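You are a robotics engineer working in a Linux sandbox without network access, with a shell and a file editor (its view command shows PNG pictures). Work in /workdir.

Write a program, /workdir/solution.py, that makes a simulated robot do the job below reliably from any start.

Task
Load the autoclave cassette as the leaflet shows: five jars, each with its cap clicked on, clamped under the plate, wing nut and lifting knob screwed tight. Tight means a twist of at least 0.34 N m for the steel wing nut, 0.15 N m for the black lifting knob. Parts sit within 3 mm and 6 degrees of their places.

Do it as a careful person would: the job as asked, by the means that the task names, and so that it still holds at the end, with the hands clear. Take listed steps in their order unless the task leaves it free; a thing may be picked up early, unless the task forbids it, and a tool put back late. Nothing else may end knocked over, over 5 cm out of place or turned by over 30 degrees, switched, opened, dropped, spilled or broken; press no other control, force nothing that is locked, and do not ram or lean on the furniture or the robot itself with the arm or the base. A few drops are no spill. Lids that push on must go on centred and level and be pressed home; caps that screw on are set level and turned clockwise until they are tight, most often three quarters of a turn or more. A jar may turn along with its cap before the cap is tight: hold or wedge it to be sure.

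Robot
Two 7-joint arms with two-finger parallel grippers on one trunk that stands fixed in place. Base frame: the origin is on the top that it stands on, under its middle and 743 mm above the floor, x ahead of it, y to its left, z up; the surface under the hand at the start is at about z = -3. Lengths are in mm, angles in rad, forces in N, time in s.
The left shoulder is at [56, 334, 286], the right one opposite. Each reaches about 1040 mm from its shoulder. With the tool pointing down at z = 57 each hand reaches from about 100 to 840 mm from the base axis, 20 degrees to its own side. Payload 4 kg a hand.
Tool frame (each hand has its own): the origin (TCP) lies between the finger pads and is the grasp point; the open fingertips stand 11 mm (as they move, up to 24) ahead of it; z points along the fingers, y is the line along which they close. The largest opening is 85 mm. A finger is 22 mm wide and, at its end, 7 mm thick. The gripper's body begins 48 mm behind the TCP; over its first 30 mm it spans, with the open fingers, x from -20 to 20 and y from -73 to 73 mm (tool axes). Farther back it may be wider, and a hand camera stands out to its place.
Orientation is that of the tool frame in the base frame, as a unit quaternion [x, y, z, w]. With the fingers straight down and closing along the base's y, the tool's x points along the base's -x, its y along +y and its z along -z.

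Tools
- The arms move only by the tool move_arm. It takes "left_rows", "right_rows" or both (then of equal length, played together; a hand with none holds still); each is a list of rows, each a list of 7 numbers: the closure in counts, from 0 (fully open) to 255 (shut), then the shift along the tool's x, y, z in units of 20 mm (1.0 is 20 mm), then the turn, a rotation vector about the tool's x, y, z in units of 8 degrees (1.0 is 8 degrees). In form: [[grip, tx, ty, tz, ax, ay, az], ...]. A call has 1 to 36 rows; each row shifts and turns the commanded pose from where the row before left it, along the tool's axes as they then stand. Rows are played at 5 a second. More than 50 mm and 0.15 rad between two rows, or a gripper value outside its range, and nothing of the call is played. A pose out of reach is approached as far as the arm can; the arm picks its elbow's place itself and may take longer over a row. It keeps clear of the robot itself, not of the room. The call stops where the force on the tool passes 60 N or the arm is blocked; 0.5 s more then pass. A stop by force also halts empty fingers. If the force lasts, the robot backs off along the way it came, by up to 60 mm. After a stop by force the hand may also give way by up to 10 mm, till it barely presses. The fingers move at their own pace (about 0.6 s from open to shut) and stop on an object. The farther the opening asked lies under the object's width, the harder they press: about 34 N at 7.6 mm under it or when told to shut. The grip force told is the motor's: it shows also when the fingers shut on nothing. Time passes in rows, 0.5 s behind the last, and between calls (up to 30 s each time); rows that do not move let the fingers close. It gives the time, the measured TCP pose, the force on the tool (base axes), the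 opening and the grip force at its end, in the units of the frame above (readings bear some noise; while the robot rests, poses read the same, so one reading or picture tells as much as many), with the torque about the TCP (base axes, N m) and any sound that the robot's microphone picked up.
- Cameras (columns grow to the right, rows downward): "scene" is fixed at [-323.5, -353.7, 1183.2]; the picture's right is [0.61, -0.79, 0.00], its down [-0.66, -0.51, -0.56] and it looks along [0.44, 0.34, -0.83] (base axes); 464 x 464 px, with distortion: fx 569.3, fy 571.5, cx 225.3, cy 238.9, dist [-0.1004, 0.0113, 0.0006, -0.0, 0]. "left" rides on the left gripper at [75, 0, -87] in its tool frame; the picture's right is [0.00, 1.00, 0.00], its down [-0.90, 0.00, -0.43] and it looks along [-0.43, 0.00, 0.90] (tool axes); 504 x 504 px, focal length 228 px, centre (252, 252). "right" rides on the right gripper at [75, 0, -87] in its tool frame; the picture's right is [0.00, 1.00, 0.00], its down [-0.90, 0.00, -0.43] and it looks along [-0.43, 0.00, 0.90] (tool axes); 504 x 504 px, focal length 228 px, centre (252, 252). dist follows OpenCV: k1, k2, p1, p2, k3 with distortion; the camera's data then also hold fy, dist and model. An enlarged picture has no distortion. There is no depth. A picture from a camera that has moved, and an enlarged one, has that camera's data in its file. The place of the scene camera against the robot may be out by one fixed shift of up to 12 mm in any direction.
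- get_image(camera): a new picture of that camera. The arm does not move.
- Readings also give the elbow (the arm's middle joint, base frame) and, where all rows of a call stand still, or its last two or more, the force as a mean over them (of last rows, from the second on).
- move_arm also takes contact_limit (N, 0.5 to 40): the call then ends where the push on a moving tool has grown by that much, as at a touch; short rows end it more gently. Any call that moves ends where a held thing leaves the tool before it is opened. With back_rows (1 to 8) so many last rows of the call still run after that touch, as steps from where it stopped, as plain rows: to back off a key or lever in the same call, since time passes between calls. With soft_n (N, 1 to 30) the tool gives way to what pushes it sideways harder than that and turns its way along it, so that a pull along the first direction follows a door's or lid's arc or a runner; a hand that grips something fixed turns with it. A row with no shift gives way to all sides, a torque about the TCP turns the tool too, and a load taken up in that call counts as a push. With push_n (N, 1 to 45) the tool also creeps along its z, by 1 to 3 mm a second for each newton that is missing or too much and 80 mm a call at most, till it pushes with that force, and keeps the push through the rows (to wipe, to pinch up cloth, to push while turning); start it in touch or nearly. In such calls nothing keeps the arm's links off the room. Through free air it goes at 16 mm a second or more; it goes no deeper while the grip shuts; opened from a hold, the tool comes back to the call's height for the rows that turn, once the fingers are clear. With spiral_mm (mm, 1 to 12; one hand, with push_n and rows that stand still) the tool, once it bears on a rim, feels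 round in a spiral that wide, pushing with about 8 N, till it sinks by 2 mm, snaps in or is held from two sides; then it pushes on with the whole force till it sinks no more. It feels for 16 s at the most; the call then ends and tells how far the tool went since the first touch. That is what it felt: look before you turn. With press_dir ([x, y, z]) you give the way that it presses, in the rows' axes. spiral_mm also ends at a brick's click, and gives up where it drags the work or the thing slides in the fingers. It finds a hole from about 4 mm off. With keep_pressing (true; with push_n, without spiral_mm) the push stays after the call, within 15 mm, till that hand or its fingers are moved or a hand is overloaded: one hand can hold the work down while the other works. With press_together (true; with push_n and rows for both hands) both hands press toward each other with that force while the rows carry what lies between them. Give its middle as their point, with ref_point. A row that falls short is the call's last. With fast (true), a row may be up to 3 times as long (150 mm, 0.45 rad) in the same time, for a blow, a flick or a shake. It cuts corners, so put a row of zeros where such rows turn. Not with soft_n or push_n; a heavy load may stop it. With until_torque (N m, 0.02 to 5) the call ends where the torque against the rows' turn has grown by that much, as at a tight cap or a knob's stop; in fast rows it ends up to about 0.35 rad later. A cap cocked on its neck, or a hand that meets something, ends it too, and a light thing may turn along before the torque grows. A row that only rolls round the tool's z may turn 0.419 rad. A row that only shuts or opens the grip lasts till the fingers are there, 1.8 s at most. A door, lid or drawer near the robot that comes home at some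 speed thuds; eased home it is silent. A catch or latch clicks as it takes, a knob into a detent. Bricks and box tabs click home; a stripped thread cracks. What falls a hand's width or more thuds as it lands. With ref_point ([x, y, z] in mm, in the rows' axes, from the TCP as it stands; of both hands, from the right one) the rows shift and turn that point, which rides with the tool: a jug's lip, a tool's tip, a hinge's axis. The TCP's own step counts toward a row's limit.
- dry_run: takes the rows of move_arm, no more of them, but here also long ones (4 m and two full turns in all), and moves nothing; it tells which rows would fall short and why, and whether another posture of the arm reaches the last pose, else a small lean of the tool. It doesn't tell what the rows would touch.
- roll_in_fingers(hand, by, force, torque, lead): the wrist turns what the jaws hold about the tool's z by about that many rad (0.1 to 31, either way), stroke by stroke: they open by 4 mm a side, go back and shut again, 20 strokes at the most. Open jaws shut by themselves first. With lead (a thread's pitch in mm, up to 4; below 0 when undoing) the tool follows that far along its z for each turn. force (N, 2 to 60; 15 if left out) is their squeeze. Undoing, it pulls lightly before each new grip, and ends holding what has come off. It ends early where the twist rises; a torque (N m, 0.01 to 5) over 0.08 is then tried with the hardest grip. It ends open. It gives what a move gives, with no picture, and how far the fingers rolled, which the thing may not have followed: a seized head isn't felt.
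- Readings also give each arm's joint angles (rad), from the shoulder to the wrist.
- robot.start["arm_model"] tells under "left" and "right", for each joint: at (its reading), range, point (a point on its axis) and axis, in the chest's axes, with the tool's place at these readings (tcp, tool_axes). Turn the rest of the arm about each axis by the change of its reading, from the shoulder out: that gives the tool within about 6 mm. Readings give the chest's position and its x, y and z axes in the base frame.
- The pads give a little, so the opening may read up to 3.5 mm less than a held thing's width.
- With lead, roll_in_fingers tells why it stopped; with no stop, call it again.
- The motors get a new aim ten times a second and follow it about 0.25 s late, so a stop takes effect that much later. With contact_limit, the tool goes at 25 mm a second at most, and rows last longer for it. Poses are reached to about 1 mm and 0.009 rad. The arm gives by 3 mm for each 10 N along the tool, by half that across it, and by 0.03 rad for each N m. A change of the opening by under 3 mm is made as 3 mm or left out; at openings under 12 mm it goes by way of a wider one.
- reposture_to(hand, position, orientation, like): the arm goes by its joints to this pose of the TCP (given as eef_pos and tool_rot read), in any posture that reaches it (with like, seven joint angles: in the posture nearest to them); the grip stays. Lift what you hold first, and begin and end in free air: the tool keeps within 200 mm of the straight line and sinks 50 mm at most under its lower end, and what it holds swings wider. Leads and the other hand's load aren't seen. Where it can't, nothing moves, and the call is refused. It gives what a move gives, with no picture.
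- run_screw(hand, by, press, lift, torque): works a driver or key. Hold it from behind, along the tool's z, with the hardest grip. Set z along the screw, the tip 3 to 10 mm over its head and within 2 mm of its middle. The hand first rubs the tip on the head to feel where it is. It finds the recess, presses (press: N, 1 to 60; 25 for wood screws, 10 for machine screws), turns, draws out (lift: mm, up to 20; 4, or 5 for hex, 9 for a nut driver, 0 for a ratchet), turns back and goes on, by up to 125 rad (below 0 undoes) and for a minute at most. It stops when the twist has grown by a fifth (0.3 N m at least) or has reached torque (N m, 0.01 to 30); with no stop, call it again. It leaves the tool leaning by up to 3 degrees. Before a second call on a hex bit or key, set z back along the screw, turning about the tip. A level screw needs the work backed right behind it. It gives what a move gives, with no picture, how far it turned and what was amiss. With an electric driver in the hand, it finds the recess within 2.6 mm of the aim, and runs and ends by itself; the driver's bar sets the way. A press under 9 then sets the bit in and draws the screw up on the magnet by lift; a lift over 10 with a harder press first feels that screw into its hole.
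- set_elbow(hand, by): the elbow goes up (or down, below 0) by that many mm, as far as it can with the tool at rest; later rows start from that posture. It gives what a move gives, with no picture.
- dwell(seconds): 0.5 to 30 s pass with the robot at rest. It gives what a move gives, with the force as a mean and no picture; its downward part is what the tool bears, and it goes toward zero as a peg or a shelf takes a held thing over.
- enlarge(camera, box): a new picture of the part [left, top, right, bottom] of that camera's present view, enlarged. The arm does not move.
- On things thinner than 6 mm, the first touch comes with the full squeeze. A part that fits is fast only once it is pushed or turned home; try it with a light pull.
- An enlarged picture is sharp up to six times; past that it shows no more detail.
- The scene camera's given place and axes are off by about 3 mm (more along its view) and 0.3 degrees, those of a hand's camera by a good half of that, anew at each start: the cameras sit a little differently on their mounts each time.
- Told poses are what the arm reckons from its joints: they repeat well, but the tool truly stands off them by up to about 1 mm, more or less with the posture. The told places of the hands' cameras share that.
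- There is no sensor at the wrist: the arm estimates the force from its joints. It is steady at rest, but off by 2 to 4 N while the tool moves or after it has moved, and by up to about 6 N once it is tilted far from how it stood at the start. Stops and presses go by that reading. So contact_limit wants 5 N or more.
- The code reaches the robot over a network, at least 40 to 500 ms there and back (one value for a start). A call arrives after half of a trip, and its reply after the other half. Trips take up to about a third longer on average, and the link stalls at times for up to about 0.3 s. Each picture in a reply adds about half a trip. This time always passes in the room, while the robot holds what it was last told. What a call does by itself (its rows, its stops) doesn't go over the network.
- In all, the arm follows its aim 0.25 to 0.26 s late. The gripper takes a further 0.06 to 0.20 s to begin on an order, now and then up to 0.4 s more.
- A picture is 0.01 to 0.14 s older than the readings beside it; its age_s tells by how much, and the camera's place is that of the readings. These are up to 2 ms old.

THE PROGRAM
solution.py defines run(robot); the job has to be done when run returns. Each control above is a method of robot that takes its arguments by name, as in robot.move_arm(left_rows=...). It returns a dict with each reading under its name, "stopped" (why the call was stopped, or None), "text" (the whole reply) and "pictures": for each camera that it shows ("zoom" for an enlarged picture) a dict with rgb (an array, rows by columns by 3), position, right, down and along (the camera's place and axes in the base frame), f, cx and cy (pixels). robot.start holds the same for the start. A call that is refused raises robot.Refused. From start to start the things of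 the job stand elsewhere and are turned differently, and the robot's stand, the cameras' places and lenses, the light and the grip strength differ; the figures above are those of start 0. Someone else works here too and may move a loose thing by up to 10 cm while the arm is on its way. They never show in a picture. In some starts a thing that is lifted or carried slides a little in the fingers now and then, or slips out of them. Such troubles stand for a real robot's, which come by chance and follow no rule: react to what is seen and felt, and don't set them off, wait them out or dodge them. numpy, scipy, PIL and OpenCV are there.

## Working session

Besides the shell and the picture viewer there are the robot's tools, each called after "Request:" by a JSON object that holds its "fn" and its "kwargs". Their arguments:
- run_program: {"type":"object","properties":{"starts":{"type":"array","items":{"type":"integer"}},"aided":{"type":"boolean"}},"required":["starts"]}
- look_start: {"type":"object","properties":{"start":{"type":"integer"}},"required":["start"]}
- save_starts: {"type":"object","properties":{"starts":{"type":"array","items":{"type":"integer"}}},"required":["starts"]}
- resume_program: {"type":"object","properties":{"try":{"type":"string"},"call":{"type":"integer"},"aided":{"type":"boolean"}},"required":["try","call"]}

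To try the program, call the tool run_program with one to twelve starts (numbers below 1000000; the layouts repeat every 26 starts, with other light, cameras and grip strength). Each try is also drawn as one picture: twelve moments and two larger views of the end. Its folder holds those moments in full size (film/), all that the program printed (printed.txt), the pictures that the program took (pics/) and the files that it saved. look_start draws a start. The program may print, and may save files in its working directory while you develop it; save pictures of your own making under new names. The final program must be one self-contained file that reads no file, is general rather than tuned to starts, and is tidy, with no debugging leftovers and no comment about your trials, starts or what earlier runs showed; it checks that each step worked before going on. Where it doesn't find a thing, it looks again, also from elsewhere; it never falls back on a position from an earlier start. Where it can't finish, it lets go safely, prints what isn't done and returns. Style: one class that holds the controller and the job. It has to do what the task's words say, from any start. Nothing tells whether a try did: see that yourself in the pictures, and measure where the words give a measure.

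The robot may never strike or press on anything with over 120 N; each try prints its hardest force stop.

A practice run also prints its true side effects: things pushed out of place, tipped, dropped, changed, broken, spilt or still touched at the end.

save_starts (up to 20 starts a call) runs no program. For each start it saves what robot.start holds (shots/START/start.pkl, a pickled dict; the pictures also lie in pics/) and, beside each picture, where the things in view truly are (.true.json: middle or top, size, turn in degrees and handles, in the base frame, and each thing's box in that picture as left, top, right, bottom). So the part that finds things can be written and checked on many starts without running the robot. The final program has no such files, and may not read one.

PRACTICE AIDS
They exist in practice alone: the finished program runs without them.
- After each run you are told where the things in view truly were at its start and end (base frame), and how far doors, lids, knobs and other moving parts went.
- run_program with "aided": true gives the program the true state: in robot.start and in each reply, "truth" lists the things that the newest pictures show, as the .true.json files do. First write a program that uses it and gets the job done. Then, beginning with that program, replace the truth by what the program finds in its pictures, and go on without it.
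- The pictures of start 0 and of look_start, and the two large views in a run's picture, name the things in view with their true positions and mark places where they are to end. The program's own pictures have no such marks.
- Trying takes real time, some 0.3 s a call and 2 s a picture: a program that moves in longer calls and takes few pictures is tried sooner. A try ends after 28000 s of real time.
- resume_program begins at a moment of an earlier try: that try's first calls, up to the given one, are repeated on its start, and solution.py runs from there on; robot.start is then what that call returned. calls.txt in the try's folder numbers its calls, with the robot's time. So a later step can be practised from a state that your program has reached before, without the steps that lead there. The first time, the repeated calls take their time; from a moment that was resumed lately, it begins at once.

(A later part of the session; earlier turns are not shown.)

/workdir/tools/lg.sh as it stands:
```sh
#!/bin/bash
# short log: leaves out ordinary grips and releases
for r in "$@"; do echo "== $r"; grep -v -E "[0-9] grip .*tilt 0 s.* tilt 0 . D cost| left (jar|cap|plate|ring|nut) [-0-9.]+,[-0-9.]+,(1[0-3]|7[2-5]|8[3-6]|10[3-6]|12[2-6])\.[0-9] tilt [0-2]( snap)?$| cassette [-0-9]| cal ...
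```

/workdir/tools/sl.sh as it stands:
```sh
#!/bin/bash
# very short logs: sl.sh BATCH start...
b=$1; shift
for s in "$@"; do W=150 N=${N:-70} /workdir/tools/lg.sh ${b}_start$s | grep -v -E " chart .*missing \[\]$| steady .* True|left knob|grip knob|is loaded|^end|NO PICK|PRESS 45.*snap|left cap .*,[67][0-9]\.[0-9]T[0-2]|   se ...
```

Request:
{"fn": "run_program", "kwargs": {"starts": [322,326,87,88,89,90,91,92,97,98], "aided": true}}

```text
start 322: the program ran to its end; ended at 1300 s after 784 calls; force stops 0; side effects: none; picture: runs/039_start322/film.png
truly, at the start (base frame, mm): steel cassette base middle [331.0, 5.0, 63.0], turned -91.0 degrees; squash paste jar middle [370.0, 463.0, 27.0], turned 166.0 degrees; squash paste jar middle [500.0, -46.0, 27.0], turned -162.0 degrees; squash paste jar middle [508.0, 251.0, 29.0], turned -13.0 degrees; squash paste jar middle [363.0, 322.0, 35.0], turned 42.0 degrees; squash paste jar middle [476.0, 85.0, 27.0], turned -7.0 degrees; clamping plate middle [369.0, -338.0, 10.0], turned 87.0 degrees; red buffer ring middle [211.0, -267.0, 6.0], turned 1.0 degrees; gold press-on cap middle [391.0, 233.0, 5.0], turned 91.0 degrees; gold press-on cap middle [211.0, 449.0, -3.0], turned -131.0 degrees; gold press-on cap middle [454.0, 423.0, -3.0], turned -18.0 degrees; gold press-on cap middle [94.0, 172.0, -3.0], turned -165.0 degrees; gold press-on cap middle [273.0, 354.0, 5.0], turned -3.0 degrees; steel wing nut middle [89.0, -121.0, 2.0], turned -45.0 degrees; black lifting knob middle [130.0, -211.0, 6.0], turned -80.0 degrees; cassette leaflet middle [626.0, 296.0, 124.0], turned -91.0 degrees
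truly, at the end (base frame, mm): steel cassette base middle [331.0, 6.0, 63.0], turned -91.0 degrees; squash paste jar middle [380.0, 40.0, 38.0], turned 145.0 degrees; squash paste jar middle [312.0, -50.0, 39.0], turned 45.0 degrees; squash paste jar middle [271.0, 6.0, 39.0], turned 63.0 degrees; squash paste jar middle [380.0, -29.0, 38.0], turned -47.0 degrees; clamping plate middle [331.0, 7.0, 87.0], turned 118.0 degrees; red buffer ring middle [331.0, 7.0, 103.0], turned 20.0 degrees; gold press-on cap middle [380.0, -29.0, 71.0], turned 92.0 degrees; steel wing nut middle [332.0, 6.0, 119.0], turned -2.0 degrees; black lifting knob middle [331.0, 6.0, 144.0], turned 166.0 degrees; red geranium middle [553.0, -604.0, 249.0], turned 89.0 degrees; pink balsam middle [386.0, -604.0, 228.0], turned 89.0 degrees
truly, parts that move: radio volume knob turns from 0 (shut) to 270 (open) degrees: 0 at the start, 0 to 0 on the way, 0 at the end

start 326: the program ran to its end; ended at 1075 s after 934 calls; force stops 0; side effects: none; picture: runs/039_start326/film.png
truly, at the start (base frame, mm): steel cassette base middle [401.0, -30.0, 65.0], turned -77.0 degrees; squash paste jar middle [376.0, 427.0, 29.0], turned -170.0 degrees; squash paste jar middle [388.0, 249.0, 37.0], turned 11.0 degrees; squash paste jar middle [570.0, 28.0, 29.0], turned 121.0 degrees; squash paste jar middle [455.0, 355.0, 37.0], turned 32.0 degrees; squash paste jar middle [193.0, 262.0, 37.0], turned 150.0 degrees; clamping plate middle [478.0, -221.0, 12.0], turned 7.0 degrees; red buffer ring middle [253.0, -159.0, 0.0], turned 137.0 degrees; gold press-on cap middle [172.0, -63.0, -1.0], turned 137.0 degrees; gold press-on cap middle [215.0, 63.0, 4.0], turned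 -160.0 degrees; gold press-on cap middle [275.0, 421.0, -1.0], turned -14.0 degrees; gold press-on cap middle [191.0, 177.0, 6.0], turned 31.0 degrees; gold press-on cap middle [459.0, 167.0, 7.0], turned -53.0 degrees; steel wing nut middle [431.0, -414.0, 12.0], turned -19.0 degrees; black lifting knob middle [411.0, -355.0, 16.0], turned 84.0 degrees; cassette leaflet middle [614.0, 310.0, 126.0], turned -79.0 degrees
truly, at the end (base frame, mm): steel cassette base middle [402.0, -31.0, 65.0], turned -77.0 degrees; squash paste jar middle [344.0, -45.0, 40.0], turned -160.0 degrees; squash paste jar middle [372.0, 22.0, 40.0], turned 46.0 degrees; squash paste jar middle [442.0, 15.0, 40.0], turned 90.0 degrees; squash paste jar middle [457.0, -54.0, 40.0], turned -39.0 degrees; squash paste jar middle [397.0, -91.0, 40.0], turned 163.0 degrees; clamping plate middle [403.0, -31.0, 89.0], turned 17.0 degrees; red buffer ring middle [402.0, -31.0, 105.0], turned 160.0 degrees; gold press-on cap middle [344.0, -45.0, 73.0], turned -137.0 degrees; gold press-on cap middle [372.0, 22.0, 73.0], turned 163.0 degrees; steel wing nut middle [402.0, -31.0, 121.0], turned 71.0 degrees; black lifting knob middle [402.0, -31.0, 146.0], turned 66.0 degrees; pink balsam middle [569.0, -620.0, 230.0], turned 101.0 degrees
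truly, parts that move: radio tuning knob turns from 0 (shut) to 270 (open) degrees: 0 at the start, 0 to 0 on the way, 0 at the end; radio volume knob turns from 0 (shut) to 270 (open) degrees: 0 at the start, 0 to 0 on the way, 0 at the end

start 87: the program ran to its end; ended at 1029 s after 888 calls; force stops 0; side effects: none; picture: runs/039_start87/film.png
truly, at the start (base frame, mm): steel cassette base middle [289.0, -32.0, 66.0], turned -89.0 degrees; squash paste jar middle [179.0, 308.0, 38.0], turned -170.0 degrees; squash paste jar middle [478.0, -110.0, 30.0], turned -129.0 degrees; squash paste jar middle [429.0, -14.0, 30.0], turned 3.0 degrees; squash paste jar middle [256.0, 309.0, 38.0], turned -121.0 degrees; squash paste jar middle [426.0, 63.0, 30.0], turned 164.0 degrees; clamping plate middle [324.0, -251.0, 13.0], turned 87.0 degrees; red buffer ring middle [214.0, -481.0, 1.0], turned 14.0 degrees; gold press-on cap middle [197.0, 424.0, 0.0], turned -25.0 degrees; gold press-on cap middle [120.0, -80.0, 0.0], turned 36.0 degrees; gold press-on cap middle [25.0, 120.0, 0.0], turned 119.0 degrees; gold press-on cap middle [313.0, 117.0, 8.0], turned 17.0 degrees; gold press-on cap middle [419.0, 212.0, 8.0], turned -163.0 degrees; steel wing nut middle [313.0, -458.0, 5.0], turned -142.0 degrees; black lifting knob middle [157.0, -454.0, 9.0], turned -55.0 degrees; yellow t-shirt middle [578.0, -389.0, 30.0], its own corners (two of the hem, then the upper outer ends) [[498.0, -394.0, 0.0], [571.0, -385.0, 0.0], [628.0, -486.0, 0.0], [522.0, -313.0, 0.0]], the middle of its top edge [662.0, -411.0, 4.0], 20% lying open
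truly, at the end (base frame, mm): steel cassette base middle [290.0, -33.0, 66.0], turned -89.0 degrees; squash paste jar middle [273.0, -90.0, 42.0], turned 114.0 degrees; squash paste jar middle [339.0, 3.0, 42.0], turned -88.0 degrees; squash paste jar middle [338.0, -68.0, 42.0], turned 128.0 degrees; squash paste jar middle [230.0, -34.0, 42.0], turned -166.0 degrees; clamping plate middle [290.0, -32.0, 90.0], turned 39.0 degrees; red buffer ring middle [290.0, -33.0, 106.0], turned 102.0 degrees; gold press-on cap middle [273.0, -90.0, 74.0], turned -121.0 degrees; gold press-on cap middle [230.0, -34.0, 74.0], turned 123.0 degrees; gold press-on cap middle [338.0, -68.0, 74.0], turned 102.0 degrees; steel wing nut middle [492.0, -211.0, 3.0], turned -160.0 degrees; black lifting knob middle [157.0, -454.0, 9.0], turned -55.0 degrees; red geranium middle [536.0, -630.0, 252.0], turned 91.0 degrees
truly, parts that move: microwave timer dial turns from 0 (shut) to 300 (open) degrees: 0 at the start, 0 to 0 on the way, 0 at the end; radio volume knob turns from 0 (shut) to 270 (open) degrees: 0 at the start, 0 to 0 on the way, 0 at the end

start 88: the program ran to its end; ended at 1455 s after 697 calls; force stops 0; side effects: none; picture: runs/039_start88/film.png
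truly, at the start (base frame, mm): steel cassette base middle [331.0, 5.0, 63.0], turned -91.0 degrees; squash paste jar middle [370.0, 463.0, 27.0], turned 166.0 degrees; squash paste jar middle [500.0, -46.0, 27.0], turned -162.0 degrees; squash paste jar middle [508.0, 251.0, 29.0], turned -13.0 degrees; squash paste jar middle [363.0, 322.0, 35.0], turned 42.0 degrees; squash paste jar middle [476.0, 85.0, 27.0], turned -7.0 degrees; clamping plate middle [369.0, -338.0, 10.0], turned 87.0 degrees; red buffer ring middle [211.0, -267.0, 6.0], turned 1.0 degrees; gold press-on cap middle [391.0, 233.0, 5.0], turned 91.0 degrees; gold press-on cap middle [211.0, 449.0, -3.0], turned -131.0 degrees; gold press-on cap middle [454.0, 423.0, -3.0], turned -18.0 degrees; gold press-on cap middle [94.0, 172.0, -3.0], turned -165.0 degrees; gold press-on cap middle [273.0, 354.0, 5.0], turned -3.0 degrees; black lifting knob middle [130.0, -211.0, 6.0], turned -80.0 degrees; cassette leaflet middle [625.0, 296.0, 124.0], turned -91.0 degrees; paste jar board middle [335.0, 268.0, -4.0], turned -91.0 degrees
truly, at the end (base frame, mm): steel cassette base middle [331.0, 5.0, 63.0], turned -91.0 degrees; squash paste jar middle [312.0, -51.0, 39.0], turned 124.0 degrees; squash paste jar middle [272.0, 7.0, 39.0], turned 18.0 degrees; squash paste jar middle [379.0, -31.0, 39.0], turned -48.0 degrees; clamping plate middle [332.0, 5.0, 87.0], turned 67.0 degrees; red buffer ring middle [332.0, 5.0, 103.0], turned 19.0 degrees; gold press-on cap middle [272.0, 7.0, 71.0], turned 140.0 degrees; gold press-on cap middle [312.0, -51.0, 71.0], turned -123.0 degrees; steel wing nut middle [220.0, -37.0, 0.0], turned 45.0 degrees; black lifting knob middle [130.0, -211.0, 6.0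], turned -80.0 degrees; red geranium middle [553.0, -604.0, 249.0], turned 89.0 degrees; pink balsam middle [386.0, -604.0, 228.0], turned 89.0 degrees
truly, parts that move: radio volume knob turns from 0 (shut) to 270 (open) degrees: 0 at the start, 0 to 0 on the way, 0 at the end

start 89: the program ran to its end; ended at 1100 s after 851 calls; force stops 0; side effects: ac plate was dropped, not set down; ac jar1 was dropped, not set down; ac jar4 was dropped, not set down; picture: runs/039_start89/film.png
truly, at the start (base frame, mm): steel cassette base middle [383.0, -16.0, 62.0], turned -86.0 degrees; squash paste jar middle [290.0, 251.0, 34.0], turned 123.0 degrees; squash paste jar middle [586.0, -13.0, 26.0], turned 175.0 degrees; squash paste jar middle [253.0, 420.0, 26.0], turned -90.0 degrees; squash paste jar middle [430.0, 149.0, 34.0], turned 75.0 degrees; squash paste jar middle [207.0, 227.0, 34.0], turned 33.0 degrees; clamping plate middle [421.0, -361.0, 9.0], turned 95.0 degrees; red buffer ring middle [291.0, -378.0, 5.0], turned -57.0 degrees; gold press-on cap middle [336.0, 160.0, 5.0], turned 68.0 degrees; gold press-on cap middle [220.0, 24.0, -3.0], turned 169.0 degrees; gold press-on cap middle [166.0, 376.0, 1.0], turned -133.0 degrees; gold press-on cap middle [96.0, 8.0, -3.0], turned 59.0 degrees; gold press-on cap middle [243.0, -63.0, -3.0], turned -12.0 degrees; steel wing nut middle [248.0, -283.0, 10.0], turned 123.0 degrees; black lifting knob middle [339.0, -216.0, 13.0], turned -90.0 degrees; cassette leaflet middle [607.0, 306.0, 124.0], turned -89.0 degrees
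truly, at the end (base frame, mm): steel cassette base middle [383.0, -16.0, 62.0], turned -86.0 degrees; squash paste jar middle [361.0, 39.0, 38.0], turned 23.0 degrees; squash paste jar middle [429.0, 22.0, 38.0], turned 53.0 degrees; squash paste jar middle [324.0, -19.0, 38.0], turned 121.0 degrees; squash paste jar middle [435.0, -49.0, 38.0], turned 34.0 degrees; squash paste jar middle [369.0, -73.0, 38.0], turned -86.0 degrees; clamping plate middle [383.0, -15.0, 87.0], turned 142.0 degrees; red buffer ring middle [384.0, -15.0, 103.0], turned -26.0 degrees; gold press-on cap middle [429.0, 22.0, 71.0], turned 56.0 degrees; gold press-on cap middle [369.0, -73.0, 71.0], turned -178.0 degrees; gold press-on cap middle [324.0, -19.0, 71.0], turned 39.0 degrees; gold press-on cap middle [435.0, -49.0, 71.0], turned 63.0 degrees; steel wing nut middle [299.0, -69.0, 1.0], turned 142.0 degrees; black lifting knob middle [335.0, -216.0, 13.0], turned 180.0 degrees; pink balsam middle [483.0, -610.0, 227.0], turned 95.0 degrees; red geranium middle [648.0, -593.0, 249.0], turned 95.0 degrees
truly, parts that move: radio volume knob turns from 0 (shut) to 270 (open) degrees: 0 at the start, 0 to 0 on the way, 0 at the end

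start 90: the program ran to its end; ended at 1412 s after 1007 calls; force stops 0; side effects: none; picture: runs/039_start90/film.png
truly, at the start (base frame, mm): steel cassette base middle [359.0, 136.0, 68.0], turned -91.0 degrees; squash paste jar middle [440.0, 355.0, 40.0], turned 155.0 degrees; squash paste jar middle [406.0, 573.0, 32.0], turned -50.0 degrees; squash paste jar middle [204.0, 575.0, 32.0], turned -83.0 degrees; squash paste jar middle [381.0, 462.0, 40.0], turned -144.0 degrees; squash paste jar middle [363.0, 312.0, 40.0], turned 99.0 degrees; clamping plate middle [422.0, -276.0, 15.0], turned 81.0 degrees; red buffer ring middle [157.0, -50.0, 3.0], turned 119.0 degrees; gold press-on cap middle [518.0, 84.0, 3.0], turned 95.0 degrees; gold press-on cap middle [213.0, 377.0, 11.0], turned -58.0 degrees; gold press-on cap middle [165.0, 467.0, 8.0], turned 132.0 degrees; gold press-on cap middle [175.0, 275.0, 8.0], turned 1.0 degrees; gold press-on cap middle [305.0, 420.0, 11.0], turned 100.0 degrees; steel wing nut middle [189.0, 5.0, 8.0], turned 20.0 degrees; black lifting knob middle [144.0, -235.0, 11.0], turned 49.0 degrees; cassette leaflet middle [603.0, 430.0, 130.0], turned -84.0 degrees
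truly, at the end (base frame, mm): steel cassette base middle [360.0, 136.0, 68.0], turned -92.0 degrees; squash paste jar middle [343.0, 195.0, 44.0], turned 93.0 degrees; squash paste jar middle [409.0, 170.0, 44.0], turned -84.0 degrees; squash paste jar middle [339.0, 79.0, 44.0], turned 142.0 degrees; squash paste jar middle [408.0, 100.0, 44.0], turned -152.0 degrees; squash paste jar middle [301.0, 139.0, 44.0], turned 43.0 degrees; clamping plate middle [360.0, 137.0, 92.0], turned 62.0 degrees; red buffer ring middle [360.0, 137.0, 108.0], turned 163.0 degrees; gold press-on cap middle [408.0, 100.0, 77.0], turned 65.0 degrees; gold press-on cap middle [343.0, 195.0, 77.0], turned 31.0 degrees; gold press-on cap middle [339.0, 79.0, 77.0], turned 37.0 degrees; steel wing nut middle [360.0, 136.0, 125.0], turned -5.0 degrees; black lifting knob middle [360.0, 136.0, 149.0], turned -110.0 degrees; pink balsam middle [471.0, -485.0, 233.0], turned 95.0 degrees; red geranium middle [636.0, -467.0, 255.0], turned 95.0 degrees; radio middle [222.0, -524.0, 243.0], turned -175.0 degrees
truly, parts that move: radio volume knob turns from 0 (shut) to 270 (open) degrees: 0 at the start, 0 to 0 on the way, 0 at the end; radio tuning knob turns from 0 (shut) to 270 (open) degrees: 0 at the start, 0 to 0 on the way, 0 at the end

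start 91: the program ran to its end; ended at 1331 s after 998 calls; force stops 0; side effects: none; picture: runs/039_start91/film.png
truly, at the start (base frame, mm): steel cassette base middle [363.0, 8.0, 65.0], turned -73.0 degrees; squash paste jar middle [283.0, 444.0, 29.0], turned 143.0 degrees; squash paste jar middle [481.0, 327.0, 33.0], turned 174.0 degrees; squash paste jar middle [419.0, 226.0, 37.0], turned -78.0 degrees; squash paste jar middle [181.0, 456.0, 29.0], turned 73.0 degrees; squash paste jar middle [120.0, -12.0, 29.0], turned -34.0 degrees; clamping plate middle [465.0, -220.0, 12.0], turned -78.0 degrees; red buffer ring middle [219.0, -364.0, 0.0], turned 97.0 degrees; gold press-on cap middle [564.0, 61.0, 0.0], turned -138.0 degrees; gold press-on cap middle [238.0, 157.0, 8.0], turned -158.0 degrees; gold press-on cap middle [164.0, 338.0, 8.0], turned -176.0 degrees; gold press-on cap middle [271.0, 292.0, 8.0], turned -154.0 degrees; gold press-on cap middle [351.0, 175.0, 8.0], turned 114.0 degrees; steel wing nut middle [463.0, -337.0, 12.0], turned 16.0 degrees; black lifting knob middle [209.0, -178.0, 8.0], turned 161.0 degrees; cassette parts board middle [417.0, -230.0, -2.0], turned -78.0 degrees
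truly, at the end (base frame, mm): steel cassette base middle [363.0, 8.0, 65.0], turned -73.0 degrees; squash paste jar middle [362.0, -52.0, 41.0], turned -142.0 degrees; squash paste jar middle [419.0, -11.0, 41.0], turned -114.0 degrees; squash paste jar middle [306.0, -10.0, 41.0], turned -105.0 degrees; clamping plate middle [363.0, 7.0, 89.0], turned -47.0 degrees; red buffer ring middle [363.0, 8.0, 105.0], turned 97.0 degrees; steel wing nut middle [363.0, 8.0, 121.0], turned 68.0 degrees; black lifting knob middle [363.0, 8.0, 146.0], turned -16.0 degrees; pink balsam middle [559.0, -547.0, 230.0], turned 102.0 degrees; red geranium middle [721.0, -508.0, 251.0], turned 102.0 degrees; radio middle [317.0, -619.0, 240.0], turned -168.0 degrees
truly, parts that move: radio volume knob turns from 0 (shut) to 270 (open) degrees: 0 at the start, 0 to 0 on the way, 0 at the end

start 92: the program ran to its end; ended at 1622 s after 1090 calls; force stops 0; side effects: none; picture: runs/039_start92/film.png
truly, at the start (base frame, mm): steel cassette base middle [401.0, -30.0, 65.0], turned -77.0 degrees; squash paste jar middle [376.0, 427.0, 29.0], turned -170.0 degrees; squash paste jar middle [388.0, 249.0, 37.0], turned 11.0 degrees; squash paste jar middle [570.0, 28.0, 29.0], turned 121.0 degrees; squash paste jar middle [455.0, 355.0, 37.0], turned 32.0 degrees; squash paste jar middle [193.0, 262.0, 37.0], turned 150.0 degrees; clamping plate middle [478.0, -221.0, 12.0], turned 7.0 degrees; red buffer ring middle [253.0, -159.0, 0.0], turned 137.0 degrees; gold press-on cap middle [172.0, -63.0, -1.0], turned 137.0 degrees; gold press-on cap middle [215.0, 63.0, 4.0], turned -160.0 degrees; gold press-on cap middle [275.0, 421.0, -1.0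], turned -14.0 degrees; gold press-on cap middle [191.0, 177.0, 6.0], turned 31.0 degrees; gold press-on cap middle [459.0, 167.0, 7.0], turned -53.0 degrees; steel wing nut middle [431.0, -414.0, 12.0], turned -19.0 degrees; black lifting knob middle [411.0, -355.0, 16.0], turned 84.0 degrees; cassette parts board middle [435.0, -299.0, -2.0], turned -79.0 degrees
truly, at the end (base frame, mm): steel cassette base middle [402.0, -32.0, 65.0], turned -78.0 degrees; squash paste jar middle [457.0, -57.0, 40.0], turned 119.0 degrees; squash paste jar middle [344.0, -46.0, 40.0], turned 85.0 degrees; squash paste jar middle [397.0, -92.0, 40.0], turned -18.0 degrees; clamping plate middle [403.0, -32.0, 89.0], turned 34.0 degrees; red buffer ring middle [402.0, -32.0, 105.0], turned 159.0 degrees; gold press-on cap middle [344.0, -46.0, 73.0], turned -97.0 degrees; steel wing nut middle [402.0, -32.0, 121.0], turned 58.0 degrees; black lifting knob middle [402.0, -32.0, 146.0], turned -78.0 degrees; pink balsam middle [569.0, -620.0, 230.0], turned 101.0 degrees
truly, parts that move: radio volume knob turns from 0 (shut) to 270 (open) degrees: 0 at the start, 0 to 0 on the way, 0 at the end

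start 97: the program ran to its end; ended at 1226 s after 915 calls; force stops 0; side effects: none; picture: runs/039_start97/film.png
truly, at the start (base frame, mm): steel cassette base middle [308.0, -82.0, 67.0], turned -91.0 degrees; squash paste jar middle [401.0, 383.0, 31.0], turned -54.0 degrees; squash paste jar middle [250.0, 275.0, 39.0], turned 115.0 degrees; squash paste jar middle [394.0, 141.0, 39.0], turned 48.0 degrees; squash paste jar middle [482.0, 157.0, 39.0], turned -5.0 degrees; squash paste jar middle [133.0, 127.0, 31.0], turned 0.0 degrees; clamping plate middle [376.0, -333.0, 14.0], turned -89.0 degrees; red buffer ring middle [196.0, -234.0, 10.0], turned -25.0 degrees; gold press-on cap middle [485.0, -136.0, 2.0], turned -25.0 degrees; gold press-on cap middle [248.0, 393.0, 2.0], turned 158.0 degrees; gold press-on cap middle [7.0, 137.0, 2.0], turned -151.0 degrees; gold press-on cap middle [466.0, 269.0, 10.0], turned -100.0 degrees; gold press-on cap middle [119.0, -62.0, 2.0], turned 18.0 degrees; black lifting knob middle [292.0, -510.0, 10.0], turned -35.0 degrees; cassette leaflet middle [624.0, 229.0, 129.0], turned -90.0 degrees; paste jar board middle [340.0, 185.0, 0.0], turned -93.0 degrees
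truly, at the end (base frame, mm): steel cassette base middle [305.0, -85.0, 67.0], turned -93.0 degrees; squash paste jar middle [289.0, -27.0, 43.0], turned -67.0 degrees; squash paste jar middle [283.0, -140.0, 43.0], turned 151.0 degrees; squash paste jar middle [356.0, -52.0, 43.0], turned -34.0 degrees; squash paste jar middle [351.0, -123.0, 43.0], turned -83.0 degrees; squash paste jar middle [244.0, -82.0, 43.0], turned -58.0 degrees; clamping plate middle [305.0, -85.0, 92.0], turned -85.0 degrees; red buffer ring middle [305.0, -86.0, 108.0], turned -8.0 degrees; gold press-on cap middle [356.0, -52.0, 76.0], turned 14.0 degrees; gold press-on cap middle [289.0, -27.0, 76.0], turned -167.0 degrees; steel wing nut middle [305.0, -85.0, 124.0], turned -34.0 degrees; black lifting knob middle [305.0, -85.0, 148.0], turned -60.0 degrees
truly, parts that move: radio volume knob turns from 0 (shut) to 270 (open) degrees: 0 at the start, 0 to 0 on the way, 0 at the end

start 98: the program ran to its end; ended at 1087 s after 835 calls; force stops 0; side effects: none; picture: runs/039_start98/film.png
truly, at the start (base frame, mm): steel cassette base middle [316.0, -130.0, 70.0], turned -96.0 degrees; squash paste jar middle [293.0, 290.0, 34.0], turned 64.0 degrees; squash paste jar middle [282.0, 210.0, 42.0], turned 174.0 degrees; squash paste jar middle [465.0, -219.0, 34.0], turned -74.0 degrees; squash paste jar middle [128.0, 0.0, 34.0], turned -166.0 degrees; squash paste jar middle [401.0, 110.0, 42.0], turned -97.0 degrees; clamping plate middle [342.0, -432.0, 17.0], turned -92.0 degrees; red buffer ring middle [151.0, -475.0, 13.0], turned 36.0 degrees; gold press-on cap middle [460.0, 218.0, 13.0], turned -51.0 degrees; gold press-on cap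 middle [498.0, 85.0, 13.0], turned -16.0 degrees; gold press-on cap middle [363.0, 193.0, 13.0], turned 103.0 degrees; gold press-on cap middle [352.0, 23.0, 13.0], turned -115.0 degrees; gold press-on cap middle [70.0, 146.0, 5.0], turned -162.0 degrees; steel wing nut middle [119.0, -229.0, 10.0], turned -173.0 degrees; black lifting knob middle [236.0, -623.0, 13.0], turned -113.0 degrees; cassette leaflet middle [646.0, 108.0, 132.0], turned -97.0 degrees
truly, at the end (base frame, mm): steel cassette base middle [316.0, -130.0, 70.0], turned -96.0 degrees; squash paste jar middle [361.0, -170.0, 46.0], turned 88.0 degrees; squash paste jar middle [256.0, -123.0, 46.0], turned 126.0 degrees; squash paste jar middle [305.0, -72.0, 46.0], turned -37.0 degrees; squash paste jar middle [292.0, -184.0, 46.0], turned -149.0 degrees; squash paste jar middle [368.0, -100.0, 46.0], turned 180.0 degrees; clamping plate middle [316.0, -129.0, 94.0], turned -23.0 degrees; red buffer ring middle [316.0, -129.0, 110.0], turned 134.0 degrees; gold press-on cap middle [305.0, -72.0, 79.0], turned 143.0 degrees; gold press-on cap middle [256.0, -123.0, 79.0], turned 127.0 degrees; steel wing nut middle [316.0, -130.0, 127.0], turned 146.0 degrees; black lifting knob middle [316.0, -130.0, 151.0], turned 41.0 degrees; microwave timer dial middle [829.0, -370.0, 206.0], turned to 0.0 degrees (shut 0.0, open 300.0)
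truly, parts that move: radio volume knob turns from 0 (shut) to 270 (open) degrees: 0 at the start, 0 to 0 on the way, 0 at the end; microwave timer dial turns from 0 (shut) to 300 (open) degrees: 0 at the start, 0 to 0 on the way, 0 at the end
```

```bash
cd /workdir && rm -f DROP; b=$(ls runs | tail -1 | cut -c1-3); echo $b; N=45 tools/sl.sh $b 322 326 87 88 89 90 91 92 97 98
```

```text
039
== 039_start322|#186 grip jar 502,251,-5T8 s1.08 ~T8 l D cost16 50.8 34.9|#288 left cap 314,61,53T0 snap|#395 PRESS 8.0 {'spiral_mm': 4.0} 330,5,129.9 []|the nut is tight: 1.00 N m after 6.21 turns|#568 nut turns 6.21 17:0.53 8:1.00|the knob is tight: 0.53 N m after 4.91 turns|#781 knob turns 4.91 3:0.28 3:0.53|
== 039_start326|#399 NO GRIP nut 431,-415,1T0 s0.78 ~T0 r D cost17 34.8 0.0|#408 AROUND 430,-415,12 |the nut is tight: 0.63 N m after 6.25 turns|#578 nut turns 6.25 14:0.48 8:0.63|the knob is tight: 1.03 N m after 4.87 turns|#927 knob turns 4.87 3:0.33 3:1.03|
== 039_start87|#145 NO GRIP jar 426,63,-6T0 s1.19 ~T0 l D cost0 67.9 0.0|#154 AROUND 426,62,29 |#170 DROP jar 245,-47,162 off 47|#174 held moved 3,-3,-2.3 25deg ~T0 mine 25|#185 AROUND 160,-64,229 |#276 DROP jar 257,310,52 off 343|#291 AROUND 256,309,157 |#332 DROP cap 313,117,81 off 152|#344 AROUND 314,117,103 |#385 DROP cap 216,36,132 off 101|#399 AROUND 293,-48,183 c2:0.75 |#485 AROUND 270,23,19 c17:0.72 |#502 grip cap 216,36,3T19 s0.96 ~T19 r - cost55 52.5 40.3|#528 held moved -0,0,0.4 5deg ~T5 mine 5|#560 DROP plate 255,23,162 off 65|#574 AROUND 244,68,188 |#594 grip plate 161,55,7T8 s0.71 ~T8 r D cost1 33.2 40.7|#622 DROP ring 234,-420,90 off 391|#637 AROUND 274,-105,187 missing ['ring']|#637 SEARCH|#740 grip nut 313,-459,-6T0 s0.73 ~T0 r - cost33 17.8 41.3|#748 left nut 411,-121,0T0|#764 DROP nut 398,-111,104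 off 134|#781 AROUND 350,-76,186 |
== 039_start88|#151 DROP jar 290,204,147 off 203|#155 held moved -3,-6,4.8 9deg ~T0 mine 9|#165 AROUND 264,118,225 |#181 DROP jar 330,255,119 off 249|#185 held moved 0,-5,6.3 9deg ~T0 mine 8|#195 AROUND 264,118,225 |#256 grip jar 501,252,-5T8 s1.06 ~T8 r D cost15 50.8 83.8|#281 DROP cap 94,171,52 off 289|#298 AROUND 94,171,92 |#316 DROP cap 337,76,150 off 71|#330 AROUND 314,6,179 c180:1.00 |#436 grip cap 413,99,4T180 s0.98 ~T180 r - cost73 50.4 50.4|#453 left cap 402,81,351T83|#459 TURN OVER right left|#511 DROP ring 317,38,161 off 35|#525 AROUND 331,80,183 |#565 DROP nut 225,-66,145 off 129|#580 AROUND 276,-46,183 |#588 AROUND 219,-36,0 |#596 AROUND 220,-36,-0 |#604 AROUND 220,-36,-1 |#612 AROUND 220,-36,-0 |#620 AROUND 220,-36,1 |#628 AROUND 220,-36,1 |#636 AROUND 220,-37,1 |
== 039_start89|#125 DROP jar 472,77,154 off 129|#140 AROUND 452,92,224 |#183 DROP jar 237,182,118 off 247|#188 held moved -1,-8,-1.3 16deg ~T0 mine 16|#199 AROUND 301,84,224 j92:1.09 |#260 grip jar 224,214,27T93 s0.99 ~T90 l - cost74 50.8 45.6|#268 left jar 426,193,35T90|#282 grip jar 425,193,25T90 s1.06 ~T90 l - cost44 50.8 45.6|#292 left jar 406,284,7T0|#457 grip cap 166,374,-5T10 s1.25 ~T9 r - cost30 52.4 45.6|#466 left cap 257,190,7T0|#508 DROP plate 402,-246,125 off 229|#522 AROUND 384,-128,186 missing ['knob']|#534 grip plate 406,-246,13T10 s0.68 ~T10 r D cost2 33.6 45.7|#560 DROP ring 302,-379,81 off 371|#572 AROUND 303,-378,102 |#616 DROP nut 315,-101,156 off 108|#631 AROUND 327,-67,184 missing ['nut']|#631 SEARCH|#703 chart 0.71 sill 0.91 0.94,0.85 missing ['nut']|#703 SEARCH|#769 chart 0.71 sill 0.91 0.94,0.88 missing ['nut']|#769 SEARCH|stopped: operands could not be broadcast together with shapes (4,1) (350,215) ; not fitted: 1 x nut, 1 x knob|
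== 039_start90|#146 DROP jar 296,265,135 off 143|#160 AROUND 230,108,232 j180:0.99 j92:0.84 |#198 DROP jar 204,574,48 off 465|#210 AROUND 204,575,152 j92:0.84 |#249 grip jar 282,277,33T92 s1.03 ~T90 r - cost80 50.7 60.6|#258 left jar 295,-54,32T90|#270 grip jar 297,-53,30T90 s1.17 ~T90 r - cost37 50.7 60.4|#280 left jar 412,-99,7T0|#365 held moved -0,-0,0.4 9deg ~T9 mine 9|#368 DROP cap 255,80,166 off 119|#382 AROUND 263,72,189 |#398 DROP cap 262,71,122 off 117|#412 AROUND 261,73,186 |#475 grip cap 166,467,3T12 s1.24 ~T13 l - cost28 51.9 36.3|#483 left cap 394,381,9T0|#517 grip plate 421,-275,5T5 s0.82 ~T5 l D cost8 32.0 60.4|#567 DROP nut 189,5,70 off 214|#580 AROUND 189,5,108 |the nut is tight: 0.73 N m after 6.25 turns|#749 nut turns 6.25 8:0.43 8:0.73|#764 DROP knob 167,-208,55 off 394|#776 AROUND 168,-207,97 |
== 039_start91|#122 NO GRIP jar 120,-12,-6T0 s1.12 ~T0 l D cost3 68.0 0.2|#131 AROUND 119,-12,29 j51:0.85 |#214 grip jar 455,322,12T50 s1.01 ~T51 l - cost55 50.8 32.0|#223 left jar 393,291,8T0|#297 DROP cap 351,176,82 off 169|#312 AROUND 351,176,102 |#353 AROUND 400,58,57 |#366 AROUND 398,57,70 |#512 DROP ring 216,-355,57 off 391|#530 AROUND 216,-355,83 |the nut is tight: 0.62 N m after 6.28 turns|#726 nut turns 6.28 8:0.53 8:0.62|#768 DROP knob 279,148,154 off 163|#786 AROUND 418,-42,201 |the knob is tight: 0.52 N m after 4.87 turns|#993 knob turns 4.87 3:0.34 3:0.52|
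== 039_start92|#104 DROP jar 434,163,136 off 197|#118 AROUND 419,10,227 j91:0.86 |#134 DROP jar 494,21,126 off 106|#148 AROUND 419,10,224 j91:0.86 |#246 left jar 341,-44,16T0|#259 grip jar 410,184,26T90 s1.10 ~T90 r - cost45 50.0 57.4|#274 AROUND 317,197,108 j93:1.13 |#290 grip jar 363,207,27T90 s1.09 ~T90 r - cost41 50.0 57.4|#301 left jar 295,195,7T0|#338 AROUND 459,167,7 |#354 DROP cap 322,16,142 off 91|#368 AROUND 386,-48,182 c180:0.90 |#384 DROP cap 245,38,95 off 169|#398 AROUND 402,-101,183 c180:0.90 |#546 DROP plate 479,-220,54 off 205|#561 AROUND 478,-220,110 |#640 AROUND 441,-241,151 |#656 DROP nut 447,-235,99 off 211|#672 AROUND 450,-87,184 |
== 039_start97|#111 AROUND 304,-26,222 j89:0.93 |#220 grip jar 514,43,24T92 s0.97 ~T90 r - cost151 70.5 76.1|#228 left jar 407,92,34T90|#241 grip jar 407,93,30T90 s1.01 ~T90 r - cost46 50.7 76.4|#252 left jar 337,156,9T0|#395 AROUND 262,406,82 |#494 grip nut 201,-336,4T0 s0.74 ~T0 l - cost33 18.1 77.6|#503 left nut 426,3,-0T0|the nut is tight: 0.60 N m after 6.18 turns|#677 nut turns 6.18 8:0.58 8:0.60|the knob is tight: 0.54 N m after 4.87 turns|#912 knob turns 4.87 3:0.14 3:0.54|
== 039_start98|#145 NO GRIP jar 128,1,-2T0 s1.16 ~T0 l D cost3 68.4 0.0|#154 AROUND 126,0,33 |#182 left jar 255,-122,15T0|#384 grip ring 152,-473,6T0 s1.38 ~T0 r - cost31 22.4 20.3|#395 left ring 247,60,7T0|#417 PRESS 8.0 {'spiral_mm': 4.0} 316,-129,129.8 []|the nut is tight: 0.71 N m after 6.26 turns|#589 nut turns 6.26 8:0.57 8:0.71|the knob is tight: 0.61 N m after 4.85 turns|#830 knob turns 4.85 3:0.12 3:0.61|
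```

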